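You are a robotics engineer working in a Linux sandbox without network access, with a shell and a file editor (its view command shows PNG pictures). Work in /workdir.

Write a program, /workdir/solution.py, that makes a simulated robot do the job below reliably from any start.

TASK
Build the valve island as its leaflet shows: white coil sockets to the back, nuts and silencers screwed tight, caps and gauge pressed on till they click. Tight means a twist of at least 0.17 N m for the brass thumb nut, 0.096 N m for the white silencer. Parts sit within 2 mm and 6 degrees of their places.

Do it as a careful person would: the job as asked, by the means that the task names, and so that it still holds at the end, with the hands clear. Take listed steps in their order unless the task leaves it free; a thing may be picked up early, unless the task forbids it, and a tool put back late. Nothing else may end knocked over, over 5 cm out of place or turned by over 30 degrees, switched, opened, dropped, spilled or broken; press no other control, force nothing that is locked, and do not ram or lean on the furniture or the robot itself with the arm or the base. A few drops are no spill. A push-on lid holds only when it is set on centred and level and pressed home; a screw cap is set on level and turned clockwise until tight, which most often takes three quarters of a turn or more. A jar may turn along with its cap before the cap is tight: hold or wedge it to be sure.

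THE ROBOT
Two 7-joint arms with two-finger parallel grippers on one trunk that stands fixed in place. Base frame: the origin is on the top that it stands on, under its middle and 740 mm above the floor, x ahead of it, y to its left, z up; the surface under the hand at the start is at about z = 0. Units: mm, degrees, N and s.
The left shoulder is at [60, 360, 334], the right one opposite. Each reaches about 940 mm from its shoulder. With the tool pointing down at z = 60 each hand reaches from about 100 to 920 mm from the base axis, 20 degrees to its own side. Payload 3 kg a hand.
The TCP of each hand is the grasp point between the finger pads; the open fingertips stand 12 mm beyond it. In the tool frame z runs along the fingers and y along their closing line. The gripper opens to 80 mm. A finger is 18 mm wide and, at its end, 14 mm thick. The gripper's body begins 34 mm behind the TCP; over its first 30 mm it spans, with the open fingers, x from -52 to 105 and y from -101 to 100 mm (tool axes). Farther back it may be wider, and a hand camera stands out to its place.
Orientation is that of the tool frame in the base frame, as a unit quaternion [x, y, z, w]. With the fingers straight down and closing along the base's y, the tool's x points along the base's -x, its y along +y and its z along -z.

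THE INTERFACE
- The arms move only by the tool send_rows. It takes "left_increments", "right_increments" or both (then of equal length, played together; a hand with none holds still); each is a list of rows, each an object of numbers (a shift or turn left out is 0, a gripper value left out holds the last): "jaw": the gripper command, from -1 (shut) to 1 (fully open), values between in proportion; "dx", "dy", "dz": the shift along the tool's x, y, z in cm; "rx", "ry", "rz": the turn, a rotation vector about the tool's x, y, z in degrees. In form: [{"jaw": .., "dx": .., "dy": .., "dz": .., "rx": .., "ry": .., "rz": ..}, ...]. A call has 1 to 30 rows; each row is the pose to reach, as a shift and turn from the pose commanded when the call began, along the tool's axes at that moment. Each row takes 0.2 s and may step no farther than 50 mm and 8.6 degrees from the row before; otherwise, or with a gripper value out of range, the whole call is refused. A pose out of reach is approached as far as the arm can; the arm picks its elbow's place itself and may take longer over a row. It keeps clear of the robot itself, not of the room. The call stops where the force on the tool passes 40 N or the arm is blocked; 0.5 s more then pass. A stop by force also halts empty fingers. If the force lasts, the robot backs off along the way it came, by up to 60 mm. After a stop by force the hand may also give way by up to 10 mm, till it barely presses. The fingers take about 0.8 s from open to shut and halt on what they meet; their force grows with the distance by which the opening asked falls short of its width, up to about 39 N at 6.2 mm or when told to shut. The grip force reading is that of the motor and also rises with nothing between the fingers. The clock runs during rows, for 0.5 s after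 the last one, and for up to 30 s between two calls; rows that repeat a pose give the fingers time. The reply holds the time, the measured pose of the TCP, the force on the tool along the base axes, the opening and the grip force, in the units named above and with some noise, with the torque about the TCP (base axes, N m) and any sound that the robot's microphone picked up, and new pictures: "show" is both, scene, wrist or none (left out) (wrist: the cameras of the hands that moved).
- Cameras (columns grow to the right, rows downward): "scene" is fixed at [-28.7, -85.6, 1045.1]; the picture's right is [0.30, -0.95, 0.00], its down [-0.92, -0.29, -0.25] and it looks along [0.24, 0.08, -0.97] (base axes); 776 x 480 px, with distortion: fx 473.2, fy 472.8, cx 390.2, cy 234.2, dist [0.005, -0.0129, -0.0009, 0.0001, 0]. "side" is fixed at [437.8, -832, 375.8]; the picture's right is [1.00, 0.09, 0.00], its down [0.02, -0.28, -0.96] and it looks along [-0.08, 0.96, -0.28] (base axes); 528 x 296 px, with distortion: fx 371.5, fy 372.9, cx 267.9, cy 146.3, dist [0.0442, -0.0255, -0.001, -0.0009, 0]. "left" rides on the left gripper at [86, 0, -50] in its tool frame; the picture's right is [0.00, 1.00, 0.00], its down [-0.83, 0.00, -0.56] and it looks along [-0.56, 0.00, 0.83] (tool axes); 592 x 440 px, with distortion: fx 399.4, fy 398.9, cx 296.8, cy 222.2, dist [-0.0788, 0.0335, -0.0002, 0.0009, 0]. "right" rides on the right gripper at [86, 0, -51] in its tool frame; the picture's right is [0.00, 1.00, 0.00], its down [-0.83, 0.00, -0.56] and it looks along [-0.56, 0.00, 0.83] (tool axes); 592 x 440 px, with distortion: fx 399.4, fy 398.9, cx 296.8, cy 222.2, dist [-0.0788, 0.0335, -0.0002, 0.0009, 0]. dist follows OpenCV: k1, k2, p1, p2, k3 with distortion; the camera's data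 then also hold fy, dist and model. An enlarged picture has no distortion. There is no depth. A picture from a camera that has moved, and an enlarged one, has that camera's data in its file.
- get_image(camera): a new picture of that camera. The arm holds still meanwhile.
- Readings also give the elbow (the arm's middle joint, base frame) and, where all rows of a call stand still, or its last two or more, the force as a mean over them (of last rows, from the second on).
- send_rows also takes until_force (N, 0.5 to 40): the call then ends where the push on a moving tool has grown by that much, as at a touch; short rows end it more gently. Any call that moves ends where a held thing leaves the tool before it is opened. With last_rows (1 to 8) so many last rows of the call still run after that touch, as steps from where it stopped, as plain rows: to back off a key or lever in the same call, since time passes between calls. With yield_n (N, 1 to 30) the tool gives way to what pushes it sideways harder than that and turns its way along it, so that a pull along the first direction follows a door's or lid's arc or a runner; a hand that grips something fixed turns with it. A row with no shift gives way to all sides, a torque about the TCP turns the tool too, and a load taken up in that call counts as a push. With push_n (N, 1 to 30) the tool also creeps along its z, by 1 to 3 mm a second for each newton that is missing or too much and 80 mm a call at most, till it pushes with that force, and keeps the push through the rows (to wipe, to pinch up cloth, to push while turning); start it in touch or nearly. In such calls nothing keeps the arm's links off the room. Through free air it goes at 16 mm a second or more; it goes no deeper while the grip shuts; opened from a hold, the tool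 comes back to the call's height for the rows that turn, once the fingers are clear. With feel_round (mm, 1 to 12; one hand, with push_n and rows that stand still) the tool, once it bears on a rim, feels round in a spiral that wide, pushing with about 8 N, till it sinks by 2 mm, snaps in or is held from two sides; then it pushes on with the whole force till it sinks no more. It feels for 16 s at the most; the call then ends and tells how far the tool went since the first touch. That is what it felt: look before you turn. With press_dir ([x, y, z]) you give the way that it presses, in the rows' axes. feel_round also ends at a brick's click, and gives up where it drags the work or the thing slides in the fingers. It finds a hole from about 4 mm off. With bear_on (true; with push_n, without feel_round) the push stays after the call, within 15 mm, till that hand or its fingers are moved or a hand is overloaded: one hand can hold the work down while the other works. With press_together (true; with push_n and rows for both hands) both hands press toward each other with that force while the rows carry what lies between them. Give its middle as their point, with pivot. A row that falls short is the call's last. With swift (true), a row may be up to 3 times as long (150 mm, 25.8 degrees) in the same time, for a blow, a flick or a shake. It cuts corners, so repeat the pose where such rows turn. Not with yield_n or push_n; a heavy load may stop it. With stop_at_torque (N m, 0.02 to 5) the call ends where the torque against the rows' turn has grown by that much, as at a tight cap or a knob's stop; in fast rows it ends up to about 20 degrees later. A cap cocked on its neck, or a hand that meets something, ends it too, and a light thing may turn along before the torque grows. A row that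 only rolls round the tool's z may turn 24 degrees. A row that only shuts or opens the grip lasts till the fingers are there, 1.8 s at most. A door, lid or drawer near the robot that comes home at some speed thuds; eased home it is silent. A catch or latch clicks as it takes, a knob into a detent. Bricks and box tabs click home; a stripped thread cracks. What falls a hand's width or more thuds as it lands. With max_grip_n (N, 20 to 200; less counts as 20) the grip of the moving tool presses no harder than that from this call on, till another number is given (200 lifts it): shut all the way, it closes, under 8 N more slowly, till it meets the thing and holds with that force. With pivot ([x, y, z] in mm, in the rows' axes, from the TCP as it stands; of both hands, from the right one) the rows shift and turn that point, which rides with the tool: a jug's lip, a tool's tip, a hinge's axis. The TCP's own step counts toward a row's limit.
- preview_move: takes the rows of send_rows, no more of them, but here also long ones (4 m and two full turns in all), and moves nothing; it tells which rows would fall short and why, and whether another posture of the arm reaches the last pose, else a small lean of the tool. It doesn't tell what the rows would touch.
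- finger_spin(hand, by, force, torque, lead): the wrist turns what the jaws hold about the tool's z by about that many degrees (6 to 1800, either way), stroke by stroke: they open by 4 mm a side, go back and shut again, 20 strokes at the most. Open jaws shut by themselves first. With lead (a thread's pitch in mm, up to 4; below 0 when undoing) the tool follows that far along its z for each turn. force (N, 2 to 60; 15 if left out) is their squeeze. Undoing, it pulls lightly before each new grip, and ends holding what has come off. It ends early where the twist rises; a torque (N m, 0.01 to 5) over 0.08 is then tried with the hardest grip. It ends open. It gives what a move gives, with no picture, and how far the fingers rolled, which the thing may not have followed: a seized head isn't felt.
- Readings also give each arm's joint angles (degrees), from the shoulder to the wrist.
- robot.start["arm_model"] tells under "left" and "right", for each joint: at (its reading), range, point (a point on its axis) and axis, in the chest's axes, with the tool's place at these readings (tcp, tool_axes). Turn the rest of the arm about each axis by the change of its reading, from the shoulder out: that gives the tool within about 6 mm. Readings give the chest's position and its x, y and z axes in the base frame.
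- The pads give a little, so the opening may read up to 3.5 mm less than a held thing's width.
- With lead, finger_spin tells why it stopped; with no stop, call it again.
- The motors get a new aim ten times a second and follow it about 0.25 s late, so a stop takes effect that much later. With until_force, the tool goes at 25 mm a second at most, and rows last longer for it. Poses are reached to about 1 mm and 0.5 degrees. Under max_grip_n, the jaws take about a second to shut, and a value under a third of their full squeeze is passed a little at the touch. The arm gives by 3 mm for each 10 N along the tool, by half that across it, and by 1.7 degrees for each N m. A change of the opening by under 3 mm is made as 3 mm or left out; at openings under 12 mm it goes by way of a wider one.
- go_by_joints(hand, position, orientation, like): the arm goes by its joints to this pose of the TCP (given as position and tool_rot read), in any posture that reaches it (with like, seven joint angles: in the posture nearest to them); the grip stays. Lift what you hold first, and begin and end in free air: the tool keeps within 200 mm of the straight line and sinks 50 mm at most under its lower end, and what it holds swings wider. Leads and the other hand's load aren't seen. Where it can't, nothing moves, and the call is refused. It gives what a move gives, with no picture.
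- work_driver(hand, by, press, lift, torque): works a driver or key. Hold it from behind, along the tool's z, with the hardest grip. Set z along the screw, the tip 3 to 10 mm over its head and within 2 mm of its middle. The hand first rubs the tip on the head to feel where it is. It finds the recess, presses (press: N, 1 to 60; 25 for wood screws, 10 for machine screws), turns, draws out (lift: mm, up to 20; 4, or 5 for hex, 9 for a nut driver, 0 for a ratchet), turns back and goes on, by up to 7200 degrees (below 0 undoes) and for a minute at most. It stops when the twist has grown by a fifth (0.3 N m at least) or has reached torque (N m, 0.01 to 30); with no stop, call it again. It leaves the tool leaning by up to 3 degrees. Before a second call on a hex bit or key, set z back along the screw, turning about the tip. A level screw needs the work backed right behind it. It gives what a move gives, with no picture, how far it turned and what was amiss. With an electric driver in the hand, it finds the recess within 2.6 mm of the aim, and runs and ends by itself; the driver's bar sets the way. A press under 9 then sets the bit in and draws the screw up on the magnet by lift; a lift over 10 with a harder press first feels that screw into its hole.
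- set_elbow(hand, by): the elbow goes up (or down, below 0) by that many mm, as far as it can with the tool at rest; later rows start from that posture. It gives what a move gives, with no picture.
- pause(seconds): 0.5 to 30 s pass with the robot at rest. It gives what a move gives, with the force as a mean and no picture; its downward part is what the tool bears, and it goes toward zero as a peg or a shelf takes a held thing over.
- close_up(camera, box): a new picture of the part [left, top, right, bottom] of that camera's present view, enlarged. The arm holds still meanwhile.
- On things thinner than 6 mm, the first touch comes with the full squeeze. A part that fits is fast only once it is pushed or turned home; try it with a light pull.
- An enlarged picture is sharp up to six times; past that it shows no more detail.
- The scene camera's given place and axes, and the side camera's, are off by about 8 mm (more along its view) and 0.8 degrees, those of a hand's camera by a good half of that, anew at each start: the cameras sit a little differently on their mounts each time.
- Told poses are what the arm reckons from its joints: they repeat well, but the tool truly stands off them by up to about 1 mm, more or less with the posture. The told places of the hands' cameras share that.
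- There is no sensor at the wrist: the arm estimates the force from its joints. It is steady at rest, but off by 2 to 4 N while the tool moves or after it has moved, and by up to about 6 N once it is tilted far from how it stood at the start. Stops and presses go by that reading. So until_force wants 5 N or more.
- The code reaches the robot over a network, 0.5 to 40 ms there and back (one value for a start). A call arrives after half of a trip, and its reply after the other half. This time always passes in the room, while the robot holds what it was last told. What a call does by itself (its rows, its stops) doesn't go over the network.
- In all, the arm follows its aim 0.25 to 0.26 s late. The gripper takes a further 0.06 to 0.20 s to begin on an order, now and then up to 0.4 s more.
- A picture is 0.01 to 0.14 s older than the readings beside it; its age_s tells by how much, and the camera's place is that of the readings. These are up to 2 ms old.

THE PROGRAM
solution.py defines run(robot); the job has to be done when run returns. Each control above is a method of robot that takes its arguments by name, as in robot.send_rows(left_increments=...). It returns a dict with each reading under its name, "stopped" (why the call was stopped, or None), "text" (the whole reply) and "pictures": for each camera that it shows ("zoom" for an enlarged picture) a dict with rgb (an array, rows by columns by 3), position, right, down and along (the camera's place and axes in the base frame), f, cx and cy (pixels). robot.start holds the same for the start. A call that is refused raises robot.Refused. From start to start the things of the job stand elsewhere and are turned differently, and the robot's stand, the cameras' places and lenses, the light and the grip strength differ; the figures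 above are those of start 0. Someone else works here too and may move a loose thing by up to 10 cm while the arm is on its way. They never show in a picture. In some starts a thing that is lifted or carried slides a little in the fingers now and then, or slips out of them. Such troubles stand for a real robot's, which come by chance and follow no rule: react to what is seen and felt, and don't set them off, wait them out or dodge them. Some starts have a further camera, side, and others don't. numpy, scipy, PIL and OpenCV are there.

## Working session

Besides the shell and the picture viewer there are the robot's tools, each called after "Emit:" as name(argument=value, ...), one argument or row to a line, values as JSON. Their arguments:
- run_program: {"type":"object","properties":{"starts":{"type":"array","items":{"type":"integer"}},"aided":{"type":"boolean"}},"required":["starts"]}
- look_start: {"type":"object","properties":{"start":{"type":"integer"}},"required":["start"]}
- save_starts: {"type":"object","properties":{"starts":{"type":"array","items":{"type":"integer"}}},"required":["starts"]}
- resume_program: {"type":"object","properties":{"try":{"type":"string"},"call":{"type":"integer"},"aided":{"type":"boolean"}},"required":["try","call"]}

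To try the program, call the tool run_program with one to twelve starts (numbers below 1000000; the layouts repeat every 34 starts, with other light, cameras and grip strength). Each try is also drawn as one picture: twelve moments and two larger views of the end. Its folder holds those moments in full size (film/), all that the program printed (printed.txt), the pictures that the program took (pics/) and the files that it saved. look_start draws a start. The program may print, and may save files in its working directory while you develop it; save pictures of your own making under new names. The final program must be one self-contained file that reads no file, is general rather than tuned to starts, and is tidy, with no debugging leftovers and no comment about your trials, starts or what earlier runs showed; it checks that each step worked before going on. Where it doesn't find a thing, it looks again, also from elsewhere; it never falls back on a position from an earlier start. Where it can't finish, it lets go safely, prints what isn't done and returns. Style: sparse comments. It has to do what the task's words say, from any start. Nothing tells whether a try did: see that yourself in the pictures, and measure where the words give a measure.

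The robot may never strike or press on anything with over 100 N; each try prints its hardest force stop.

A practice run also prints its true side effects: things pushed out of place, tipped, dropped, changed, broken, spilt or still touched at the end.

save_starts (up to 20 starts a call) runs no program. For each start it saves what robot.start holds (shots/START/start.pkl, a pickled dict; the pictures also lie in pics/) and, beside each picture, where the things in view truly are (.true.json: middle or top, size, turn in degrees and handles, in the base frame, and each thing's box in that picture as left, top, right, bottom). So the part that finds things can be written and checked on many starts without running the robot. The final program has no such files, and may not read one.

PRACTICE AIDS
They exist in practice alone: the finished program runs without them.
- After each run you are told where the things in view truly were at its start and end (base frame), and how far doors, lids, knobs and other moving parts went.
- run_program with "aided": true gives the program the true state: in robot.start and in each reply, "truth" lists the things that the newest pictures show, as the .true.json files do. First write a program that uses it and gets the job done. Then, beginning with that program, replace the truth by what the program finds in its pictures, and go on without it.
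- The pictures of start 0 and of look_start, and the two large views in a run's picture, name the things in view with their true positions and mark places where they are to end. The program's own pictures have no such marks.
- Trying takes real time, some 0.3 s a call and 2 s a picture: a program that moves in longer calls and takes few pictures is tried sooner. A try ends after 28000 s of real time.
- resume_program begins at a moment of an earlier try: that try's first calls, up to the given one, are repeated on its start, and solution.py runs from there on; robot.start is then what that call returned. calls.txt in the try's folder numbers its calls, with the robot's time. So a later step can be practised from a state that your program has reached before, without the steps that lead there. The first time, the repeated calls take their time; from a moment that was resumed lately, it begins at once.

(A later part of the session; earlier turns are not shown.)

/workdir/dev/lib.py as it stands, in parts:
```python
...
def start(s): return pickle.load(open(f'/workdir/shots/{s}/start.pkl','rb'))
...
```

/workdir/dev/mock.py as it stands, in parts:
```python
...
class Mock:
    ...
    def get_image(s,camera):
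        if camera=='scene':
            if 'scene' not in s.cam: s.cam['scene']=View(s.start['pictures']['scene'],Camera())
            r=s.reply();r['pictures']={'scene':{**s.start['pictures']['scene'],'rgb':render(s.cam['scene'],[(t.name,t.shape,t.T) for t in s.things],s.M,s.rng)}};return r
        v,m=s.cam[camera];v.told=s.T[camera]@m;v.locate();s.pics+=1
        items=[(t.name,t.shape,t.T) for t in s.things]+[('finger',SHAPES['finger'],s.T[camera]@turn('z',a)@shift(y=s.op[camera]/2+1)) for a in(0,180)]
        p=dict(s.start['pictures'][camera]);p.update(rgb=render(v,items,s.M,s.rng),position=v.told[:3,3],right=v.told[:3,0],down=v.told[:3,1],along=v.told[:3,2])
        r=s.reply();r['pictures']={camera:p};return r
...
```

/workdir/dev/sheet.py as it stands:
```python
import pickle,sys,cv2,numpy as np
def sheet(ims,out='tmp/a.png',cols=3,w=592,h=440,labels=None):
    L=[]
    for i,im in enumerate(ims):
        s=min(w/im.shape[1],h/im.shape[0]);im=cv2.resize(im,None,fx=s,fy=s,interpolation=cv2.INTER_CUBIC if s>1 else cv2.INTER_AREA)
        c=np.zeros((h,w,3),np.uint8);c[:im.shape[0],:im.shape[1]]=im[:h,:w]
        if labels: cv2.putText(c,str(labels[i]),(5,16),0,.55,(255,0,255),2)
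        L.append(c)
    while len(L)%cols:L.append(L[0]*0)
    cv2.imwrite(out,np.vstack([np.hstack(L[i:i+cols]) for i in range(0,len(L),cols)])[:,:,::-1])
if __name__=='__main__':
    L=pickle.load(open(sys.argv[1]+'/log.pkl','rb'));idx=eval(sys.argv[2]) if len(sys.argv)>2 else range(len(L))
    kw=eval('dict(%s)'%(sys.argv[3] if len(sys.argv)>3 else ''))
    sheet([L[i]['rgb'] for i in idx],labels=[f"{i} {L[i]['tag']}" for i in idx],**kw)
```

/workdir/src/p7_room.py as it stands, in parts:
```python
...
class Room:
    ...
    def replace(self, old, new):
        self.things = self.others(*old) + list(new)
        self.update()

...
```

```bash
cd /workdir; cat dev/logwrap.py dev/exp1.py dev/t6.py; cat dev/mock.py; cut -c1-200 tmp/m/27/dbg.txt | tail -40
```

```text
import pickle as _pickle, time as _time, traceback as _tb
_LOG = None
def _dbg(*a):
    with open("dbg.txt", "a") as f: print(_LOG.n if _LOG else "", *[np.round(x, 2) if isinstance(x, (float, np.ndarray)) else x for x in a], file=f)
class _Log:
    def __init__(s, robot):
        s.r, s.Refused, s.start, s.n = robot, robot.Refused, robot.start, 0
        s.f = open("calls.pkl", "wb"); s.put("start", {}, robot.start, 0)
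    def put(s, name, args, reply, dt):
        reply = dict(reply)
        if "pictures" in reply: reply["pictures"] = {c: {k: v for k, v in p.items() if k != "rgb"} for c, p in reply["pictures"].items()}
        _pickle.dump((name, args, reply, dt), s.f); s.f.flush()
    def __getattr__(s, name):
        def f(**k):
            t = _time.time(); s.n += 1
            try: r = getattr(s.r, name)(**k)
            except s.Refused as e:
                s.put(name, k, {"refused": str(e)}, _time.time() - t); raise
            s.put(name, k, r, _time.time() - t); return r
        return f
def _state(room):
    rig = room.rig
    th = lambda t: (t.name, t.T, t.score, t.fitted, [s.corners for s in t.shape.solids] if t.name == "strangers" else None)
    return dict(n=_LOG.n, island=room.island, things=[th(t) for t in room.things], loads={h: l and (th(l[0]), l[1]) for h, l in room.loads.items()},
                cams={h: (c.fix, c.mat, c.arm.errors, c.mount, c.offset) for h, c in rig.cameras.items()})
def _spy(cls, name, before=None, after=None):
    f = getattr(cls, name, None)
    if f is None: return
    def g(s, *a, **k):
        x = before(s, *a, **k) if before else None
        r = f(s, *a, **k)
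        if after: after(s, r, x, *a, **k)
        return r
    setattr(cls, name, g)
def _save(room, tag):
    with open("states.pkl", "ab") as f: _pickle.dump({**_state(room), "tag": tag}, f)
def _look(s, hand): _save(_ROOM[0], "look")
_ROOM = []
_spy(Room, "__init__", None, lambda s, r, x, rig: _ROOM.append(s))
_spy(Rig, "look", lambda s, hand: _ROOM[-1].island is not None and _save(_ROOM[-1], "look"))
_spy(Worker, "fit_part", lambda s, b: (_save(s.room, "step"), _dbg("STEP", b.name, "t", s.rig.state["time_s"])))
_spy(Worker, "move", lambda s, p: _dbg(" plan", p.hand, "at", p.part.centre.round(), "tilt", round(tilt_of(p.part.T)), "slant", round(tilt_of(p.pick.T @ DOWN)), round(tilt_of(p.place.T @ DOWN)), "w", p.hold[2], p.pick.opening, "lift", p.pick.lift, p.place.lift, "cost", p.cost, "to", p.berth.base.name if p.berth.base else (p.berth.spot.round(), p.berth.tilt, round(tilt_of(p.goal))), "INPLACE" * (p.place is p.pick)))
_spy(Finder, "confirm", lambda s, v, p: p.T, lambda s, r, x, v, p: _dbg("  confirm", untwist(inv(x) @ p.T)[[0, 1, 5]], p.score))
_spy(Finder, "in_hand", None, lambda s, r, _, v, p, x, hold: _dbg("  in_hand", np.r_[apply(r[0], hold[0]) - apply(x, hold[0]), untwist(r[0] @ inv(x))[3:]], r[1], "op", [s.rig.opening(h) for h in HANDS]))
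def _extra(s, r, x, control, **k):
    more = {a: b for a, b in r.items() if not a.startswith(("left_", "right_", "chest")) and a not in ("text", "pictures", "time_s") and b is not None}
    more = {a: str(b)[:70] for a, b in more.items() if "joints allow" not in a and a != "taken" and "changed by as much" not in str(b)}
    if more and control not in ("preview_move", "finger_spin"): _dbg("   >", control, more)
_spy(Rig, "call", None, _extra)
_spy(Finder, "drift", None, lambda s, r, x, v, b, *a: _dbg("  drift", untwist(inv(b.T) @ r @ b.T)[[0, 1, 2, 5]]))
_spy(Finder, "changes", None, lambda s, r, x: _dbg("  changes", *[p.round() for p in r]))
_spy(Finder, "inspect", None, lambda s, r, x, n, p, f: _dbg("  inspect", p.round(), r and r.score))
_spy(Worker, "peck", None, lambda s, r, x, *a: _dbg("  peck", r))
_spy(Finder, "search", lambda s, *a, **k: _dbg(" search", *a), lambda s, r, x, *a, **k: _dbg(" found", *((r.centre.round(), round(tilt_of(r.T)), r.score) if r else [None])))
_spy(Worker, "verify", None, lambda s, r, x, *a: _dbg("  verify", *(r if isinstance(r, tuple) else [r])))
_spy(Worker, "lower", None, lambda s, r, x, *a, **k: s.rig.state["stopped"] and _dbg("  stop", r))
_spy(Trouble, "__init__", lambda s, *a: _dbg("  TROUBLE", *a))
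_run = run
def run(robot):
    global _LOG
    t, c = _time.time(), _time.process_time()
    _LOG = _Log(robot)
    try: _run(_LOG)
    except Exception: print(_tb.format_exc()[-900:])
    print("wall", round(_time.time() - t), "cpu", round(_time.process_time() - c))
def _mech(s, r, x, control, **k):
    if control == "finger_spin" or "push_n" in k or k.get("until_force", 0) > 10:
        h = k.get("hand") or min(HANDS, key=lambda h: s.tool(h)[2, 3])
        _dbg("   #", control, k.get("until_force", ""), (inv(_ROOM[-1].island) @ s.tool(h))[:3, 3], "op", s.opening(h), r.get("fingers rolled", ""), r.get("strokes", ""), (r["stopped"] or "")[:60] if control == "finger_spin" or "push_n" in k else "", r.get("heard", ""))
_spy(Rig, "call", None, _mech)

_steps = leaflet_steps
def leaflet_steps(room):
    s = _steps(room)
    if int(abs(room.rig.robot.start["left_position"][0]) * 10) % 2: s = s[-3:][::-1] + s[:-3]
    return s
"""Whole program on the mock."""
from mock import *
os.makedirs('/workdir/tmp/m',exist_ok=True)
exec(compile(open('/workdir/dev/logwrap.py').read(),'logwrap','exec'))
for n in eval(sys.argv[1]):
    d=f'/workdir/tmp/m/{n}';os.makedirs(d,exist_ok=True);os.chdir(d);os.system('rm -f dbg.txt states.pkl')
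    import mock;mock._dbg=_dbg;m=Mock(n,sys.argv[2:]);run(m);print(n,'calls',m.n,'pics',m.pics,'t',round(m.t),'hits',m.hits[:8],flush=True)
"""Kinematic stand-in for the robot with a flat-shaded renderer, for catching logic errors offline."""
from lib import *
RGB={None:(150,150,140),'black':(40,40,37),'white':(190,188,175),'orange':(184,103,47),'red':(136,48,40),'green':(49,106,69),'blue':(50,80,127),'brass':(135,100,45),'yellow':(169,137,32)}
ALIAS={'orange seal plate':'seal','black blanking block':'block','clamp bar':'bar','solenoid coil':'coil','brass thumb nut':'nut','yellow coil cap':'cap'}
def truth_pose(t):
    n=ALIAS.get(t['name'],t['name']);R=turn('z',t['yaw'])
    return n,shift(*t['centre'])@R@shift(*-SHAPES[n].middle)
def faces(solid):
    if not hasattr(solid,'F'):
        solid.F=[]
        for p in solid.planes:
            c=solid.corners[abs(solid.corners@p[:3]+p[3])<2e-3];c=np.unique(c.round(4),axis=0)
            if len(c)<3: continue
            a=unit(c[0]-c.mean(0));b=np.cross(p[:3],a);d=c-c.mean(0);solid.F.append((c[np.argsort(np.arctan2(d@b,d@a))],p[:3]))
    return solid.F
def render(view,items,island,rng):
    K=2;H,W=view.height*K,view.width*K
    if not hasattr(view.camera,'rays'):
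        g=np.stack(np.meshgrid((np.arange(W)+.5)/K-.5,(np.arange(H)+.5)/K-.5),-1).reshape(-1,1,2)
        xy=cv2.undistortPoints((g-view.centre)/view.focal,np.eye(3),view.dist).reshape(H,W,2);view.camera.rays=np.dstack([xy,np.ones((H,W))]).astype(np.float32)
    F=view.frame;r=view.camera.rays@F[:3,:3].T.astype(np.float32);eye=F[:3,3]
    z=np.where(r[...,2]<-1e-3,-eye[2]/np.minimum(r[...,2],-1e-3),1e4).astype(np.float32)
    B=inv(island);p=(r*z[...,None]+eye.astype(np.float32))@B[:2,:3].T.astype(np.float32)+B[:2,3].astype(np.float32)
    im=np.empty((H,W,3),np.float32);im[:]=(150,145,125)
    im[(abs(p[...,0])<405)&(p[...,1]>-115)&(p[...,1]<420)]=(78,86,88);im[(p[...,0]>425)&(p[...,1]>-115)&(p[...,1]<420)]=(90,100,68)
    def poly(X,n,col,bias=0):
        if (apply(inv(F),X)[:,2]<8).any() or n@(eye-X[0])<=0: return
        X=np.vstack([np.linspace(a,b,int(np.linalg.norm(b-a)/15)+1,endpoint=False) for a,b in zip(X,np.roll(X,-1,0))])
        uv=(view.project(X)+.5)*K-.5;lo=np.maximum(np.floor(uv.min(0)),0).astype(int);hi=np.minimum(np.ceil(uv.max(0))+1,(W,H)).astype(int)
        if (hi<=lo).any(): return
        m=np.zeros((hi[1]-lo[1],hi[0]-lo[0]),np.uint8);cv2.fillPoly(m,[((uv-lo)*16).round().astype(np.int32)],1,shift=4)
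        S=np.s_[lo[1]:hi[1],lo[0]:hi[0]];d=(n@(X[0]-eye))/np.minimum(r[S]@n.astype(np.float32),-1e-4)-bias
        m=(m>0)&(d<z[S]);z[S][m]=d[m];im[S][m]=col
    for name,shape,T in items:
        c=apply(T,shape.middle)
        if shape.radius<60 and not view.inside(view.project(c),-150): continue
        for s in shape.solids:
            col=np.array(RGB[s.colour]if name not in('leaflet','finger','rack') else {'leaflet':(200,198,185),'finger':(45,42,40),'rack':(120,120,110)}[name],float)
            for c,n in faces(s):
                n=T[:3,:3]@n;poly(apply(T,c),n,col*(.72+.28*n[2]+.12*n[1]+.06*n[0]))
        h=shape.edges[shape.edge_tones==1]
        for k in range(0,len(h)-15,16): poly(apply(T,h[k:k+16,0]),T[:3,:3]@h[k,2],(14,14,14),.6)
    im=cv2.GaussianBlur(cv2.resize(im,(view.width,view.height),interpolation=cv2.INTER_AREA),(0,0),.7)
    return np.clip(im+rng.normal(0,1.5,im.shape),0,255).astype(np.uint8)
class Mock:
    class Refused(Exception): pass
    def __init__(s,n,extra=None):
        s.start=start(n);s.A=arms(n);s.rng=np.random.default_rng(n);s.t=0;s.n=0;s.pics=0
        s.q={h:np.array(s.start[h+'_joint angles']) for h in HANDS};s.T={h:s.A[h].tools(s.q[h])[0] for h in HANDS};s.op=dict.fromkeys(HANDS,80.);s.held=dict.fromkeys(HANDS)
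        M=pickle.load(open('/workdir/tmp/Ms.pkl','rb'))[n] if n!=4 else shift(290,420,0)
        s.M=shift(*M[:2,3],28)@turn('z',-90);s.things=[Thing('manifold',s.M),Thing('fittings',s.M),Thing('leaflet',s.M@shift(0,215,-28)),Thing('leaflet',s.M@shift(691,213,-28))]
        s.things+=[Thing(*truth_pose(t)) for t in things(n)]
        S=[t for t in s.things if t.name=='seal'];s.things.append(Thing('rack',shift(*np.mean([t.T[:2,3] for t in S],0),0)@turn('z',yaw_of(S[0].T))))
        def free(name,R,box):
            for i in range(999):
                t=Thing(name,s.M@shift(s.rng.uniform(*box[:2]),s.rng.uniform(*box[2:]),-28)@turn('z',s.rng.uniform(-30,30) if name=='holder' else s.rng.uniform(0,360))@R);t.T=resting(t.shape,t.T,0)
                if t.T[0,3]>110 and all(o.shape.depth(apply(inv(o.T)@t.T,t.shape.cloud)).min()>4 for o in s.things): s.things.append(t);return t
        H=free('holder',np.eye(4),(200,300,60,190));free('gauge',np.eye(4),(250,400,-100,280))
        for i in range(3-sum(t.name=='cap' for t in s.things)): free('cap',np.eye(4),(0,400,-150,200))
        free('silencer',KINDS['silencer'].fallen[0],(-100,250,-150,190))
        if n%2: free('silencer',KINDS['silencer'].fallen[0],(-100,250,-150,190))
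        else: s.things.append(Thing('silencer',H.T@shift(z=15)))
        s.cam={}
        for h in HANDS:
            v=View(s.start['pictures'][h],Camera());v.camera.fix=twist(s.rng.normal(0,1,6)*(4,4,4,.4,.4,.4))
            T=pose(s.start[h+'_position'],Rotation.from_quat(s.start[h+'_tool_rot']).as_matrix());s.cam[h]=(v,inv(T)@v.told)
        s.hits=[];s.slips=list(extra or [])
    def reply(s,dt=0,stopped=None,**k):
        s.t+=dt;s.n+=1;r=dict(time_s=s.t,stopped=stopped,text='',pictures={},**k)
        for h in HANDS:
            r.update({h+'_position':s.T[h][:3,3].tolist(),h+'_tool_rot':Rotation.from_matrix(s.T[h][:3,:3]).as_quat().tolist(),h+'_joint angles':s.q[h].tolist(),h+'_opening':s.op[h],h+'_gripper_force':40. if s.held[h] else 0.,h+'_wrist_force':[0,0,0],h+'_wrist_torque':[0,0,0]})
        return r
    def put(s,h,T,like):
        q=s.A[h].postures(T,1.,.2)
        if not len(q): return False
        s.q[h]=q[np.argmin(np.linalg.norm(q-like,axis=1))];s.T[h]=T
        if s.held[h]:
            t=s.held[h][0];z=t.T[2,3];t.T=T@s.held[h][1]
            if z<60<t.T[2,3] and t.name in s.slips:
                s.slips.remove(t.name);F=[np.eye(4)]*(t.name not in IN_HOLDER)+KINDS[t.name].fallen;s.held[h]=None;s.op[h]=0.;c=t.centre
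                for i in range(999):
                    t.T=Rest(t.name,np.r_[c[:2]+s.rng.normal(0,25,2),0],0).lay(turn('z',s.rng.uniform(0,360))@F[s.rng.integers(len(F))]) if i==0 else shift(*c[:2]+s.rng.normal(0,25,2)-t.centre[:2])@t.T
                    if all(o is t or o.shape.depth(apply(inv(o.T)@t.T,t.shape.cloud)).min()>2 for o in s.things): break
                _dbg('  MOCK drop',t.name,t.centre.round(),round(tilt_of(t.T)))
        return True
    def go_by_joints(s,hand,position,orientation,like):
        q=s.q[hand]
        if not s.put(hand,pose(position,Rotation.from_quat(orientation).as_matrix()),np.array(like)): raise s.Refused('no posture')
        return s.reply(.8+abs(q-s.q[hand]).max()/50)
    def preview_move(s,**k): return {'text':''}
    def get_image(s,camera):
        if camera=='scene':
            if 'scene' not in s.cam: s.cam['scene']=View(s.start['pictures']['scene'],Camera())
            r=s.reply();r['pictures']={'scene':{**s.start['pictures']['scene'],'rgb':render(s.cam['scene'],[(t.name,t.shape,t.T) for t in s.things],s.M,s.rng)}};return r
        v,m=s.cam[camera];v.told=s.T[camera]@m;v.locate();s.pics+=1
        items=[(t.name,t.shape,t.T) for t in s.things]+[('finger',SHAPES['finger'],s.T[camera]@turn('z',a)@shift(y=s.op[camera]/2+1)) for a in(0,180)]
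        p=dict(s.start['pictures'][camera]);p.update(rgb=render(v,items,s.M,s.rng),position=v.told[:3,3],right=v.told[:3,0],down=v.told[:3,1],along=v.told[:3,2])
        r=s.reply();r['pictures']={camera:p};return r
    def pause(s,seconds): return s.reply(seconds)
    def hit(s,h,what):
        T=s.T[h];B=np.vstack([finger_boxes(s.op[h]+1.5),BODY])
        for t in s.things:
            if s.held[h] and t is s.held[h][0]: continue
            if np.linalg.norm(t.centre-T[:3,3])>t.shape.radius+300: continue
            p=apply(inv(T)@t.T,t.shape.cloud)
            for i,b in enumerate(B):
                if (np.maximum(b[::2]-p,p-b[1::2]).max(1)<-.5).any(): s.hits.append((s.n,what,t.name,i));return
    def grip(s,h,w):
        T=s.T[h]
        if s.held[h] and w>s.op[h]:
            t=s.held[h][0];s.held[h]=None
            if tilt_of(t.T)<6:
                lv=[z for z in (0,15,28,33,65,73,93) if -13<t.T[2,3]-z<8]
                t.T=shift(*t.T[:2,3],min(lv,key=lambda z:abs(t.T[2,3]-z-(5 if t.name=='seal' else 1))) if lv else t.T[2,3])@turn('z',yaw_of(t.T))
            else:
                tl=min([0]+[tilt_of(R) for R in KINDS[t.name].fallen],key=lambda a:abs(a-tilt_of(t.T)));t.T=Rest(t.name,np.r_[t.centre[:2],0],tl).settled(t.T)
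        elif not s.held[h] and w<s.op[h]:
            for t in s.things:
                if t.name not in KINDS: continue
                p=apply(inv(T)@t.T,t.shape.cloud);p=p[(abs(p[:,0])<9)&(p[:,2]<12)&(p[:,2]>-8)&(abs(p[:,1])<s.op[h]/2+1)]
                if len(p) and np.ptp(p[:,1])>w:
                    s.held[h]=(t,shift(y=-(p[:,1].max()+p[:,1].min())/2)@inv(T)@t.T);w=np.ptp(p[:,1])-.8;break
        s.op[h]=w
    def send_rows(s,left_increments=None,right_increments=None,**k):
        h,rows=('left',left_increments) if left_increments else ('right',right_increments);T0=s.T[h];assert len(rows)<=30
        last=np.zeros(6)
        for i,r in enumerate(rows):
            v=np.array([r.get(x,0) for x in ROW_KEYS])*(10,10,10,1,1,1);d=untwist(inv(twist(last))@twist(v));last=v
            if np.linalg.norm(d[:3])>50 or np.linalg.norm(d[3:])>(24.01 if np.linalg.norm(d[:5])<1e-6 else 8.6): raise s.Refused('row too long')
            if (i%5==4 or i==len(rows)-1) and v.any():
                if not s.put(h,T0@twist(v),s.q[h]): s.hits.append((s.n,'short'))
            if 'jaw' in r: s.grip(h,40*(r['jaw']+1))
        press=k.get('until_force',0)>10
        if press: s.put(h,T0,s.q[h])
        s.hit(h,'rows');return s.reply(.2*len(rows)+.5,heard='snap' if press else None)
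    def finger_spin(s,hand,by,**k):
        if s.held[hand]: s.grip(hand,s.op[hand]+8)
        r=s.reply(3,'the twist');r['fingers rolled']=2;return r
380   in_hand [ 0.12 -0.05  0.12 -0.01  0.09  0.02] 0.9 op [32.2485352508789, 80.0]
380   drift [-0.11  0.09 -0.05 -0.12]
382   peck -0.49
385   drift [-0.08  0.05  0.05 -0.09]
385   verify [ 0.02 -0.03  0.52 -0.24  0.31 -0.23] 0.79
385 STEP coil t 520.02
385  plan left at [412. -18.  17.] tilt 90 slant 30 55 w 22 36 lift 0.0 0.0 cost 32.13 to (array([220., 300.,   0.]), 0, 5) 
393   TROUBLE the coil is not where it was
394  search coil [411.54 -17.55  16.6 ]
397   inspect [412. -18.  15.] 0.94
397  found [412. -18.  17.] 90 0.94
397  search silencer [416.14  27.06   9.11]
399   inspect [416.  27.  15.] 0.75
399  found [416.  27.   9.] 90 0.75
399  plan right at [412. -17.  17.] tilt 90 slant 10 10 w 22 36 lift 0.0 0.0 cost 11.83 to (array([220., 300.,   0.]), 90, 90) 
407   confirm [ 0. -0. -0.] 0.97
418  plan right at [220. 300.  17.] tilt 90 slant 10 10 w 22 36 lift 0.0 0.0 cost 14.45 to (array([220., 300.,   0.]), 90, 90) 
423   confirm [ 0.05 -0.   -0.  ] 0.97
433  plan right at [220. 300.  17.] tilt 90 slant 10 10 w 22 36 lift 0.0 0.0 cost 14.45 to (array([220., 300.,   0.]), 90, 90) 
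438   confirm [ 0.05 -0.   -0.  ] 0.97
448  plan right at [220. 300.  17.] tilt 90 slant 10 10 w 22 36 lift 0.0 0.0 cost 14.45 to (array([220., 300.,   0.]), 90, 90) 
453   confirm [ 0.02 -0.   -0.  ] 0.97
463  plan right at [220. 300.  17.] tilt 90 slant 10 10 w 22 36 lift 0.0 0.0 cost 14.45 to (array([220., 300.,   0.]), 90, 90) 
468   confirm [ 0.02 -0.   -0.  ] 0.97
478  plan right at [220. 300.  17.] tilt 90 slant 10 10 w 22 36 lift 0.0 0.0 cost 14.45 to (array([220., 300.,   0.]), 90, 90) 
483   confirm [ 0.04 -0.   -0.  ] 0.96
493  plan right at [220. 300.  17.] tilt 90 slant 10 10 w 22 36 lift 0.0 0.0 cost 14.45 to (array([220., 300.,   0.]), 90, 90) 
498   confirm [ 0.05 -0.    0.  ] 0.96
508  plan right at [220. 300.  17.] tilt 90 slant 10 10 w 22 36 lift 0.0 0.0 cost 14.45 to (array([220., 300.,   0.]), 90, 90) 
513   confirm [ 0.03 -0.   -0.  ] 0.96
523  plan right at [220. 300.  17.] tilt 90 slant 10 10 w 22 36 lift 0.0 0.0 cost 14.45 to (array([220., 300.,   0.]), 90, 90) 
528   confirm [ 0.02 -0.   -0.  ] 0.97
538  plan right at [220. 300.  17.] tilt 90 slant 10 10 w 22 36 lift 0.0 0.0 cost 14.45 to (array([220., 300.,   0.]), 90, 90) 
543   confirm [ 0.05 -0.    0.  ] 0.96
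553  plan right at [220. 300.  17.] tilt 90 slant 10 10 w 22 36 lift 0.0 0.0 cost 14.45 to (array([220., 300.,   0.]), 90, 90) 
558   confirm [ 0.02 -0.   -0.  ] 0.97
568  plan right at [220. 300.  17.] tilt 90 slant 10 10 w 22 36 lift 0.0 0.0 cost 14.45 to (array([220., 300.,   0.]), 90, 90) 
573   confirm [ 0.06 -0.   -0.  ] 0.97
583  plan right at [220. 300.  17.] tilt 90 slant 10 10 w 22 36 lift 0.0 0.0 cost 14.45 to (array([220., 300.,   0.]), 90, 90) 
588   confirm [ 0.02 -0.   -0.  ] 0.97
```

```bash
cd /workdir; cat dev/lib.py; cat src/p4_vision.py
```

```text
import os;os.environ['OMP_NUM_THREADS']=os.environ['OPENBLAS_NUM_THREADS']='1'
import sys,pickle,json,time,glob
sys.path.insert(0,'/workdir/dev')
for _f in sorted(glob.glob('/workdir/src/p*.py')): exec(compile(open(_f).read(),_f,'exec'))
from sheet import sheet
np.set_printoptions(precision=2,suppress=True,linewidth=200)
def start(s): return pickle.load(open(f'/workdir/shots/{s}/start.pkl','rb'))
def things(s):
    seen={}
    for f in glob.glob(f'/workdir/shots/{s}/pics/*.true.json'):
        for t in json.load(open(f))['things']: seen[(t['name'],tuple(t['centre']))]=t
    return list(seen.values())
def arms(s=0):
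    d=start(s);c=pose(d['chest position'],np.array(d['chest axes']).T)
    return {h:Arm(d['arm_model'][h],c) for h in HANDS}
def views_of(run,cams=None):
    cams=cams or {}
    out=[]
    for p in pickle.load(open(f'/workdir/runs/{run}/log.pkl','rb')):
        v=View(p,cams.setdefault(p['cam'],Camera()));v.p=p;out.append(v)
    return out
def overlay(view,items,z=4,pad=12,others=(),box=None):
    O=[Outline(view,s,T,[*others,*[x for x in items if x[1] is not T]]) for s,T in items]
    uv=np.vstack([o.uv for o in O]+[np.zeros((0,2))])
    if box is None:
        if len(uv)==0: return view.rgb
        lo=np.maximum(uv.min(0)-pad,0).astype(int);hi=np.minimum(uv.max(0)+pad,(view.width,view.height)).astype(int)
    else: lo,hi=np.maximum(np.array(box[:2]),0).astype(int),np.array(box[2:]).astype(int)
    im=cv2.resize(view.rgb[lo[1]:hi[1],lo[0]:hi[0]],None,fx=z,fy=z,interpolation=cv2.INTER_CUBIC)
    for p in uv: cv2.circle(im,tuple((((p-lo+.5)*z-.5)*8).astype(int).tolist()),int(8*max(1,z/4)),(255,0,255),-1,cv2.LINE_AA,3)
    return im
def calls(run):
    out=[]
    with open(f'/workdir/runs/{run}/calls.pkl','rb') as f:
        while True:
            try: out.append(pickle.load(f))
            except Exception: break
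    files=sorted(glob.glob(f'/workdir/runs/{run}/pics/*.png'));used={}
    for name,args,reply,dt in out:
        for cam,p in reply.get('pictures',{}).items():
            mine=[x for x in files if x.endswith(f'_{cam}.png')]
            k=used.get(cam,0)
            while k<len(mine) and np.abs(np.array(json.load(open(mine[k][:-3]+'json'))['position'] if json.load(open(mine[k][:-3]+'json')).get('position') else p['position'])-p['position']).max()>.2: k+=1
            if k<len(mine): p['file']=mine[k]
            used[cam]=k+1
    return out
def loaded(reply):
    r=dict(reply)
    if 'pictures' in r: r['pictures']={c:{**p,'rgb':cv2.imread(p['file'])[:,:,::-1].copy()} for c,p in r['pictures'].items() if 'file' in p}
    return r
class Replay:
    """Feeds the logged replies back, whatever is asked, as long as the controls match."""
    class Refused(Exception): pass
    def __init__(s,run): s.log=calls(run);s.start=loaded(s.log[0][2]);s.i=0
    def __getattr__(s,name):
        def f(**k):
            s.i+=1
            if s.i>=len(s.log) or s.log[s.i][0]!=name: raise EOFError(f'replay differs at {s.i}: {name}')
            if 'refused' in s.log[s.i][2]: raise s.Refused(s.log[s.i][2]['refused'])
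            return loaded(s.log[s.i][2])
        return f
def run_views(run,upto=10**9):
    """The rig and the hand views of a run, without replaying its logic."""
    R=Replay(run);rig=Rig(R);vs=[]
    for i,(name,args,reply,dt) in enumerate(R.log[1:upto],1):
        if name=='get_image' and args['camera'] in HANDS and 'refused' not in reply:
            R.i=i-1;v=rig.look(args['camera']);v.call=i;v.hand=args['camera'];v.opening=rig.opening(v.hand);v.q=rig.joints(v.hand);vs.append(v)
        elif name!='get_image': rig.state.update({k:x for k,x in reply.items() if k!='pictures'})
    return rig,vs
def surveyed(run,upto=10**9):
    """A Survey as it stands after the cameras are settled, from a run's pictures."""
    import os
    rig,vs=run_views(run,upto);room=Room(rig);sv=Survey(room);f=f'/workdir/runs/{run}/sight.pkl'
    if os.path.exists(f): Ts=pickle.load(open(f,'rb'))
    else: Ts=[sight_manifold(v) for v in vs];pickle.dump(Ts,open(f,'wb'))
    sv.views=vs;sv.sightings=[(v,T) for v,T in zip(vs,Ts) if T is not None]
    T=shift(*np.median([T[:2,3] for v,T in sv.sightings],0),28)@turn('z',-90)
    room.things=[Thing('manifold',T),Thing('fittings',T)];sv.set_island(T);sv.settle_cameras()
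    return sv
def states(d):
    out=[]
    with open(d+'/states.pkl','rb') as f:
        while True:
            try: out.append(pickle.load(f))
            except Exception: return out
def restore(room,st):
    def th(name,T,score,fitted,solids):
        shape=None
        if solids: shape=Shape([Solid([(c[c[:,2]==z,:2],z) for z in np.unique(c[:,2])]) for c in solids],(),3.)
        t=Thing(name,T,score,shape);t.fitted=fitted;return t
    room.island=st['island'];room.table=room.island[2,3]-DECK;room.things=[th(*t) for t in st['things']];room.update()
    room.loads={h:l and (th(*l[0]),l[1]) for h,l in st['loads'].items()}
    for h,(fix,mat,err,*more) in st['cams'].items():
        c=room.rig.cameras[h];c.fix,c.mat,c.arm.errors=fix,mat,np.r_[err,0,0,0][:10]
        if more: c.mount,c.offset=more
class Past:
    """A logged run: at(n) gives the room as it stood at picture call n, with that view."""
    def __init__(s,run):
        s.R=Replay(run);s.S=states(f'/workdir/runs/{run}');s.rig=Rig(s.R);s.room=Room(s.rig);s.sv=Survey(s.room);s.F=Finder(s.sv)
        s.pics=[i for i,c in enumerate(s.R.log) if c[0]=='get_image']
    def at(s,n):
        s.rig.state=dict(s.R.start)
        for name,args,reply,dt in s.R.log[1:n+1]: s.rig.state.update({k:x for k,x in reply.items() if k!='pictures'})
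        st=[x for x in s.S if x['n']<n or (x['n']==n and x['tag']=='step')];restore(s.room,st[-1])
        if s.R.log[n][0]=='get_image':
            s.R.i=n-1;h=s.R.log[n][1]['camera'];v=Rig.look(s.rig,h);v.hand=h;v.call=n;return v
def save(name,ims,cols=3,w=None):
    H=max(i.shape[0] for i in ims);W=max(i.shape[1] for i in ims);rows=-(-len(ims)//cols)
    out=np.zeros((rows*H,cols*W,3),np.uint8)
    for k,i in enumerate(ims): out[k//cols*H:k//cols*H+i.shape[0],k%cols*W:k%cols*W+i.shape[1]]=i
    if w and out.shape[1]>w: out=cv2.resize(out,None,fx=w/out.shape[1],fy=w/out.shape[1],interpolation=cv2.INTER_AREA)
    cv2.imwrite(f'/workdir/tmp/{name}.png',out[:,:,::-1])
def marked(view,shape,T,others=(),size=330,r=None):
    """Crop with edge points, green where borne out."""
    o=Outline(view,shape,T,others,3.);c=view.project(apply(T,shape.middle));r=r or int(shape.radius*view.focal[0]/np.linalg.norm(view.eye-apply(T,shape.middle)))+8;z=size/(2*r)
    M=np.float32([[z,0,(r-c[0])*z],[0,z,(r-c[1])*z]]);im=cv2.warpAffine(view.rgb,M,(size,size),flags=cv2.INTER_CUBIC)
    if o.count:
        off,m=o.peaks(1.5);g=np.exp(-.5*off**2)*np.minimum(m/.6,1)
        for p,x in zip(o.uv,g): cv2.circle(im,tuple(((M@np.r_[p,1])*8).astype(int).tolist()),10,(int(255*(1-x)),int(255*x),0),-1,cv2.LINE_AA,3)
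    cv2.putText(im,'%.2f f%.2f'%(rate([view],shape,T,others),tone_fill(view,shape,T,others)),(3,16),0,.55,(255,255,0),1)
    return im


# ---------------------------------------------------------------- pictures

# Hue (degrees), its tolerance and the least saturation of each paint, in log colour.
PAINTS = {"orange": (62, 11, 0.5), "red": (35, 16, 0.42), "green": (172, 30, 0.24), "blue": (240, 25, 0.38),
          "brass": (74, 16, 0.42), "yellow": (82, 12, 0.6)}
CHROMA = np.array([[0.7071, -0.7071, 0], [0.4082, 0.4082, -0.8165]], np.float32)


class Camera:
    """What has been learnt about one camera: how its told pose follows from the tool's (mount and offset),
    what takes that to its true pose (fix), and the colour that it gives the mat."""

    def __init__(self, arm=None):
        self.arm, self.mount, self.offset, self.fix = arm, np.eye(4), np.zeros(3), np.eye(4)
        self.mat = np.log([86.0, 94.0, 95.0])


class View:
    def __init__(self, picture, camera, joints=None, screens=()):
        self.camera, self.joints, self.screens = camera, joints, list(screens)
        self.rgb = picture["rgb"]
        self.height, self.width = self.rgb.shape[:2]
        axes = np.array([picture["right"], picture["down"], picture["along"]]).T
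        self.told = pose(picture["position"], Rotation.from_matrix(axes).as_matrix())
        self.focal = np.array([picture["f"], picture.get("fy", picture["f"])])
        self.centre = np.array([picture["cx"], picture["cy"]])
        self.dist = np.array(picture.get("dist", np.zeros(5)), float)
        self.cache = {}
        self.locate()

    def locate(self, frame=None):
        if frame is None:
            frame = shift(*-self.camera.offset) @ self.told @ self.camera.fix
            if self.joints is not None:
                frame = self.camera.arm.bias(self.joints) @ frame
        self.frame, self.back, self.eye, self.cones = frame, inv(frame), frame[:3, 3], {}

    @property
    def tool(self):
        return self.frame @ inv(self.camera.mount @ self.camera.fix)

    def project(self, points):
        p = apply(self.back, points)
        xy = np.clip(p[..., :2] / np.maximum(p[..., 2:], 1.0), -2, 2)
        x, y = xy[..., 0], xy[..., 1]
        k1, k2, p1, p2, _ = self.dist
        r2 = x * x + y * y
        g = 1 + k1 * r2 + k2 * r2 * r2
        xy = np.stack([x * g + 2 * p1 * x * y + p2 * (r2 + 2 * x * x),
                       y * g + 2 * p2 * x * y + p1 * (r2 + 2 * y * y)], -1)
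        return xy * self.focal + self.centre

    def on_level(self, pixels, z):
        """Where the rays of these pixels meet the height z."""
        xy = (np.asarray(pixels, float).reshape(-1, 1, 2) - self.centre) / self.focal
        xy = cv2.undistortPoints(xy, np.eye(3), self.dist)[:, 0]
        rays = np.c_[xy, np.ones(len(xy))] @ self.frame[:3, :3].T
        return self.eye + rays * ((z - self.eye[2]) / np.minimum(rays[:, 2], -1e-3))[:, None]

    def inside(self, uv, border=2):
        return ((uv > border) & (uv < (self.width - 1 - border, self.height - 1 - border))).all(-1)

    def hidden(self, points, things=()):
        """Whether one of these posed shapes, or the robot, is in front of each point."""
        out = np.zeros(len(points), bool)
        if len(points):
            ways = unit(points - self.eye)
            axis = unit(ways.mean(0))
            spread = np.arccos(min(1.0, (ways @ axis).min()))
            for shape, T in [*things, *self.screens]:
                key = (id(shape), T.tobytes())
                if key not in self.cones:
                    off = apply(T, shape.cover[:, :3]) - self.eye
                    size = np.arcsin(np.minimum(shape.cover[:, 3] / np.linalg.norm(off, axis=1), 1))
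                    self.cones[key] = (unit(off) * 0.99999, np.where(size > 1.5, np.pi, size), inv(T))
                centres, sizes, back = self.cones[key]
                if (np.arccos(centres @ axis) < sizes + spread).any():
                    out |= shape.hides(apply(back, points), apply(back, self.eye))
        return out

    def sample(self, image, uv):
        flat = np.asarray(uv, np.float32).reshape(len(uv), -1, 2)
        out = cv2.remap(image, flat, None, cv2.INTER_LINEAR, borderMode=cv2.BORDER_REPLICATE)
        return out.reshape(uv.shape[:-1] + image.shape[2:])

    @property
    def smooth(self):
        if "smooth" not in self.cache:
            self.cache["smooth"] = cv2.GaussianBlur(self.rgb.astype(np.float32), (0, 0), 0.7)
        return self.cache["smooth"]

    @property
    def colours(self):
        """Log colour, with the mat's brightness at zero and the camera's cast taken out."""
        return np.log(self.smooth + 8) - (self.camera.mat + (0.1, 0.0, -0.02)).astype(np.float32)

    @property
    def tones(self):
        """One plane for each tone: 100 where the pixel has it, less where sheen or shade could hide it."""
        if "tones" not in self.cache:
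            colours = self.colours
            chroma, light = colours @ CHROMA.T, colours.mean(2)
            hue = np.degrees(np.arctan2(chroma[..., 1], chroma[..., 0]))
            strength = np.linalg.norm(chroma, axis=2)
            planes = {None: light < -99, "hole": light < -99, "black": (light < -0.12) & (strength < 0.24),
                      "white": (light > -0.05) & (strength < 0.3) & (chroma[..., 1] > -0.05)}
            for name, (middle, spread, least) in PAINTS.items():
                planes[name] = (abs(wrap(hue - middle)) < spread) & (strength > least)
            tones = np.uint8([100 * planes[t] for t in TONES])
            tones[TONES.index("black")][~planes["black"] & (light < 0.25) & (strength < 0.2)] = 70
            for name, (middle, spread, least) in PAINTS.items():
                shaded = (light < -0.3) & (abs(wrap(hue - middle)) < 1.5 * spread) & (strength > 0.55 * least)
                tones[TONES.index(name)][shaded & ~planes[name]] = 80
            self.cache["tones"] = tones
        return self.cache["tones"]

    @property
    def ridges(self):
        """One plane for each of eight normals: up to 255 where a sharp edge stands out of grain and shading."""
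        if "ridges" not in self.cache:
            x, y = np.meshgrid(*[np.arange(-7.0, 8.0)] * 2)
            image, planes = self.rgb @ np.vstack([np.full(3, 1 / 3), CHROMA]).T.astype(np.float32), []
            for angle in np.arange(8) * np.pi / 8:
                across, along = x * np.cos(angle) + y * np.sin(angle), y * np.cos(angle) - x * np.sin(angle)
                kernels = [across * np.exp(-0.5 * ((across / s) ** 2 + (along / 2) ** 2)) for s in (1.0, 3.0)]
                fine, broad = (np.sqrt(cv2.filter2D(image, -1, k / (k * across).sum()) ** 2 @ np.ones(3, np.float32))
                               for k in kernels)
                step = np.maximum(fine - 0.8 * broad, 0) ** 2
                floor = (1.5 * np.quantile(fine[::4, ::4], 0.3) + 0.004 * image[..., 0]) ** 2
                planes.append(255 * step / (step + floor))
            self.cache["ridges"] = np.uint8(planes)
        return self.cache["ridges"]

    def lookup(self, planes, which, uv):
        x, y = np.clip(np.rint(uv), 0, (self.width - 1, self.height - 1)).astype(int).T
        return planes[which, y, x].T

    def has_tone(self, uv, tones):
        return self.lookup(self.tones, tones, uv) == 100


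def lit(shape, T, points):
    """A weight that is small near the foot of a thing, where it stands in its own shade."""
    heights = shape.corners @ T[2, :3] + T[2, 3]
    return np.clip((points[:, 2] - heights.min()) / min(0.7 * np.ptp(heights), 18), 0.2, 1)


def ridge_of(normals):
    return np.rint(np.arctan2(normals[:, 1], normals[:, 0]) * 8 / np.pi).astype(int) % 8


class Outline:
    """The edges of a posed shape that a view shows, and the contrast across each of them."""

    def __init__(self, view, shape, T, others=(), reach=4.0, step=0.5):
        self.step, self.slack = step, max(1.0, 0.5 * view.focal[0] / np.linalg.norm(view.eye - T[:3, 3]))
        e = shape.edges
        front = np.einsum("nki,ni->nk", e[:, 2:], unit(apply(inv(T), view.eye) - e[:, 0]))
        rim = (front[:, 0] > 0) != (front[:, 1] > 0)
        pick = np.flatnonzero(rim | (shape.sharp & (front.min(1) > 0.12)))
        points = apply(T, e[pick, 0])
        uv = view.project(points)
        keep = view.inside(uv, 3)
        keep[keep] = ~view.hidden(points[keep], [(shape, T), *others])
        self.share = keep.mean() if len(keep) else 0.0
        pick, self.points, self.uv = pick[keep], points[keep], uv[keep]
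        self.own, self.rim, self.tones = e[pick, 0], rim[pick], shape.edge_tones[pick]
        self.count = len(pick)
        self.plain = np.where(self.rim, 1.0, np.where(shape.bevelled[pick], 0.15, 0.6))
        if not self.count:
            return
        along = view.project(self.points + e[pick, 1] @ T[:3, :3].T) - self.uv
        length = np.linalg.norm(along, axis=1)
        self.weight = np.minimum(length, 6.0) / 3 * lit(shape, T, self.points) * shape.edge_weights[pick]
        along = unit(along)
        self.normal = along[:, ::-1] * (1, -1)
        slope = np.stack([view.project(self.points + 0.1 * a) - self.uv for a in np.eye(3)], 2) * 10
        pull = np.einsum("nk,nki->ni", self.normal, slope)
        marks = self.tones == TONES.index("hole")
        out = np.where(marks[:, None], np.cross(e[pick, 1], UP), e[pick, 2] + e[pick, 3]) @ T[:3, :3].T
        sign = np.where((pull * out).sum(1) < 0, -1.0, 1.0)[:, None]
        self.normal, self.pull = self.normal * sign, pull * sign
        n = int(max(reach, 2.5 * self.slack * (reach > 0)) / self.step) + 2
        offsets = np.arange(-n, n + 1) * self.step
        line = self.uv[:, None] + offsets[:, None] * self.normal[:, None]
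        aside = (along * np.minimum(length / 3, 2.0)[:, None])[:, None]
        colour = sum(view.sample(view.smooth, line + k * aside) for k in (-1, 0, 1)) / 3
        change = colour[:, 2:] - colour[:, :-2]
        grey = change.mean(2)
        self.offsets = offsets[1:-1]
        self.slope = np.sqrt(grey ** 2 + 4 * ((change - grey[..., None]) ** 2).mean(2))
        painted = self.rim & (self.tones >= TONES.index("orange"))
        inner = view.has_tone(line[:, 1:-1] - 2 * self.normal[:, None], self.tones)
        outer = view.has_tone(line[:, 1:-1] + 2.5 * self.normal[:, None], self.tones)
        trust = np.where(painted[:, None], np.where(inner, np.where(outer, 0.5, 1.0), 0.25), 1.0)
        darker = self.rim & (self.tones == TONES.index("black"))
        trust = np.where(darker[:, None] & (grey < 0), 0.4, trust)
        self.merit = trust * view.lookup(view.ridges, ridge_of(self.normal), line[:, 1:-1]) / 255

    def peaks(self, spread):
        """For each edge point the offset of the likeliest edge in the picture, and its merit."""
        s = self.slope
        top = (s[:, 1:-1] >= s[:, :-2]) & (s[:, 1:-1] > s[:, 2:])
        merit = self.merit[:, 1:-1] * top
        k = np.argmax(merit ** 2 * np.exp(-0.5 * (self.offsets[1:-1] / spread) ** 2), 1)
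        rows = np.arange(self.count)
        a, b, c = s[rows, k], s[rows, k + 1], s[rows, k + 2]
        between = np.clip(0.5 * (a - c) / np.minimum(a - 2 * b + c, -1e-6), -0.5, 0.5)
        return self.offsets[k + 1] + between * self.step, merit[rows, k]

    def agreement(self):
        """How much of the outline is borne out, on the whole and on its weakest side."""
        if self.count < 8:
            return 0.0
        offset, merit = self.peaks(1.5 * self.slack)
        near = np.exp(-0.5 * (offset / self.slack) ** 2) * np.minimum(merit / 0.6, 1)
        weight = self.weight * self.plain
        mean, a = near @ weight / weight.sum(), np.arange(8) * np.pi / 4
        sides = (self.normal @ [np.cos(a), np.sin(a)]).clip(0) ** 2 * weight[:, None]
        spare = 0.02 * weight.sum()
        return float(0.6 * mean + 0.4 * ((near @ sides + spare * mean) / (sides.sum(0) + spare)).min())


ON_TABLE = (30, 30, 0.01, 0.01, 0.01, 30)


def fit(views, shape, T, others=(), free=ON_TABLE, axes=np.eye(3), spreads=(4, 3, 2, 1.5, 1, 1), riders=(),
        pivot=None):
    """Moves T until the shape's edges lie on the pictures' edges; free is how far each of the three
    shifts and three turns about the given axes may plausibly go. Riders are posed shapes that move along."""
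    pivot, moved = shape.middle if pivot is None else pivot, np.zeros(6)
    basis, start = pose(apply(T, pivot), axes), T
    stiffness = np.diag(1 / np.array(free, float) ** 2)
    for spread in spreads:
        rows, misses, weights = [], [], []
        group = [(shape, T)] + [(s, T @ inv(start) @ S) for s, S in riders]
        for view, member in itertools.product(views, group):
            o = Outline(view, *member, [*others, *(g for g in group if g is not member)], 2 * spread)
            if o.count >= 6:
                offset, merit = o.peaks(spread)
                arm = o.points - apply(T, pivot)
                rows.append(np.c_[o.pull @ axes, np.radians(np.cross(arm, o.pull)) @ axes])
                misses.append(offset)
                weights.append(o.weight * merit ** 2)
        if not rows:
            break
        J, miss, weight = np.vstack(rows), np.concatenate(misses), np.concatenate(weights)
        step = np.zeros(6)
        for _ in range(4):
            w = weight / (1 + ((miss - J @ step) / (0.5 * spread)) ** 2) ** 2
            step = np.linalg.solve(J.T @ (J * w[:, None]) + stiffness, J.T @ (w * miss) - stiffness @ moved)
        moved += step
        T = basis @ twist(moved) @ inv(basis) @ start
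    return T


def coat(view, shape, T, others=()):
    """Pixels, tones and weights of the painted faces in view; each tone counts about alike."""
    points = apply(T, shape.skin[:, 0])
    facing = (shape.skin[:, 1] @ T[:3, :3].T * unit(view.eye - points)).sum(1)
    uv = view.project(points)
    keep = (facing > 0.2) & (shape.skin_tones > 0) & view.inside(uv)
    keep[keep] = ~view.hidden(points[keep], [(shape, T), *others])
    tones, area = shape.skin_tones[keep], (facing * lit(shape, T, points))[keep]
    total = np.bincount(tones, area)
    weight = area * (np.minimum(total / max(total.sum(), 1e-6), 0.3) / np.maximum(total, 1e-6))[tones]
    return uv[keep], tones, weight / max(weight.sum(), 1e-6)


def tone_fill(view, shape, T, others=()):
    uv, tones, weight = coat(view, shape, T, others)
    return view.lookup(view.tones, tones, uv) @ weight / 100 if len(uv) else 1.0


def best_slide(view, shape, T, slides, blur, others=()):
    """The merit and the pose of the shape after the best of these shifts, taking edges up to blur mm off."""
    middle = apply(T, shape.middle)
    size = int(2 * blur * view.focal[0] / np.linalg.norm(view.eye - middle)) | 1
    if size not in view.cache:
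        view.cache[size] = np.array([cv2.blur(cv2.dilate(p, np.ones((size, size))), (3, 3)) for p in view.ridges])
    o, (uv, tones, weight) = Outline(view, shape, T, others, 0.0), coat(view, shape, T, others)
    if o.count < 12:
        return 0.0, T
    moves = (view.project(middle + slides) - view.project(middle))[None]
    edges = o.weight @ view.lookup(view.cache[size], ridge_of(o.normal), o.uv[:, None] + moves) / o.weight.sum() / 255
    few = slice(None, None, len(uv) // 60 + 1)
    fill = weight[few] @ view.lookup(view.tones, tones[few], uv[few, None] + moves) / 100 / weight[few].sum() \
        if len(uv) else 1.0
    merit = edges * (0.2 + 0.8 * fill)
    return merit.max(), shift(*slides[np.argmax(merit)]) @ T


def rate(views, shape, T, others=()):
    """From 0 to 1, how well the pictures bear out the shape at T."""
    total, weights, most = 0.0, 1e-6, 0.0
    for view in views:
        o = Outline(view, shape, T, others, 3.0)
        if o.count >= 12:
            painted = o.rim & (o.tones >= TONES.index("orange"))
            spill = view.has_tone(o.uv[painted] + 4 * o.normal[painted], o.tones[painted]).sum() / (o.rim.sum() + 1)
            weight = o.weight.sum() * o.share
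            total += weight * o.agreement() * (0.2 + 0.8 * tone_fill(view, shape, T, others)) * (1 - spill)
            weights += weight
            most = max(most, o.share)
    return total / weights * min(1.0, most / 0.4)
```

```bash
cd /workdir; python3 - <<'E'
s=open('dev/mock.py').read()
s=s.replace("    def get_image(s,camera):\n","""    def get_image(s,camera):
        r=s.shoot(camera);p=r['pictures'][camera];f='pics/%04d_%s.'%(s.n,camera)
        cv2.imwrite(f+'png',p['rgb'][:,:,::-1]);json.dump({'position':list(map(float,p['position']))},open(f+'json','w'));return r
    def shoot(s,camera):
""")
s=s.replace("s.hits=[];s.slips","os.makedirs('pics',exist_ok=True);os.system('rm -f pics/*')\n        for c,p in s.start['pictures'].items(): cv2.imwrite('pics/0000_%s.png'%c,p['rgb'][:,:,::-1]);json.dump({},open('pics/0000_%s.json'%c,'w'))\n        s.hits=[];s.slips")
open('dev/mock.py','w').write(s)
E
cd dev; (timeout 500 python3 -u t6.py "[1]" > ../tmp/m1.txt 2>&1 &) ; timeout 500 python3 -u t6.py "[27]" cap nut gauge coil "red valve" > ../tmp/m27.txt 2>&1; sleep 20; tail -n 8 ../tmp/m1.txt ../tmp/m27.txt | cut -c1-250; grep -n -B3 -A6 "not where" ../tmp/m/1/dbg.txt | head -40 | cut -c1-200
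```

```text
==> ../tmp/m1.txt <==
silencer: the holder is not where it was
silencer: the holder is not where it was
silencer: the holder is not where it was
silencer: the holder is not where it was
silencer: the silencer is not home
Not done: silencer, silencer, gauge
wall 171 cpu 170
1 calls 518 pics 99 t 734 hits [(342, 'rows', 'coil', 0), (343, 'rows', 'coil', 0), (359, 'rows', 'coil', 0), (360, 'rows', 'coil', 0), (379, 'rows', 'coil', 0), (380, 'rows', 'coil', 0)]

==> ../tmp/m27.txt <==
red valve: the red valve slipped out of the fingers
nut: the nut slipped out of the fingers
coil: the coil slipped out of the fingers
coil: the coil is not where it was
Not done: coil, cap, cap, cap, silencer, silencer, gauge
wall 221 cpu 219
27 calls 544 pics 81 t 801 hits []
148-418  plan left at [202.  14.   9.] tilt 90 slant 0 0 w 40 54 lift 0.0 0.0 cost 9.79 to (array([ 280., -260.,    0.]), 90, 90) 
149-424   confirm [0.02 0.04 0.  ] 0.82
150-435  plan left at [ 280. -260.    9.] tilt 90 slant 10 80 w 18 32 lift 2.0 0.0 cost 29.86 to manifold 
151:440   TROUBLE the holder is not where it was
152-441  search holder [ 399.78 -271.53    7.58]
153-444   inspect [ 400. -272.   15.] 0.98
154-444  found [ 400. -272.    8.] 0 0.98
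155-444  plan left at [ 280. -260.    9.] tilt 90 slant 10 80 w 18 32 lift 2.0 0.0 cost 29.8 to manifold 
156:449   TROUBLE the holder is not where it was
157-450  search holder [ 399.85 -271.52    7.58]
158-453   inspect [ 400. -272.   15.] 0.97
159-453  found [ 400. -272.    8.] 0 0.97
160-453  plan left at [ 280. -260.    9.] tilt 90 slant 10 80 w 18 32 lift 2.0 0.0 cost 29.79 to manifold 
161:458   TROUBLE the holder is not where it was
162-459  search holder [ 399.84 -271.52    7.58]
163-462   inspect [ 400. -272.   15.] 0.98
164-462  found [ 400. -272.    8.] 0 0.98
165-462  plan left at [ 280. -260.    9.] tilt 90 slant 10 80 w 18 32 lift 2.0 0.0 cost 29.79 to manifold 
166:467   TROUBLE the holder is not where it was
167-468  search holder [ 399.85 -271.51    7.58]
168-471   inspect [ 400. -272.   15.] 0.98
169-471  found [ 400. -272.    8.] 0 0.98
170-471  plan left at [ 280. -260.    9.] tilt 90 slant 10 80 w 18 32 lift 2.0 0.0 cost 29.76 to manifold 
171:476   TROUBLE the holder is not where it was
172-477  search holder [ 399.85 -271.51    7.58]
173-480   inspect [ 400. -272.   15.] 0.98
174-480  found [ 400. -272.    8.] 0 0.98
175-480  plan left at [ 280. -260.    9.] tilt 90 slant 10 80 w 18 32 lift 2.0 0.0 cost 29.69 to manifold 
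176:485   TROUBLE the holder is not where it was
177-486  search holder [ 399.84 -271.5     7.58]
178-489   inspect [ 400. -272.   15.] 0.98
179-489  found [ 400. -272.    8.] 0 0.98
180-489  plan left at [ 280. -260.    9.] tilt 90 slant 10 80 w 18 32 lift 2.0 0.0 cost 29.74 to manifold 
181:494   TROUBLE the holder is not where it was
182-495  search holder [ 399.86 -271.51    7.58]
183-498   inspect [ 400. -272.   15.] 0.98
184-498  found [ 400. -272.    8.] 0 0.98
185-498  plan left at [ 280. -260.    9.] tilt 90 slant 10 80 w 18 32 lift 2.0 0.0 cost 29.79 to manifold 
186:503   TROUBLE the holder is not where it was
187-504  search holder [ 399.84 -271.5     7.58]
```

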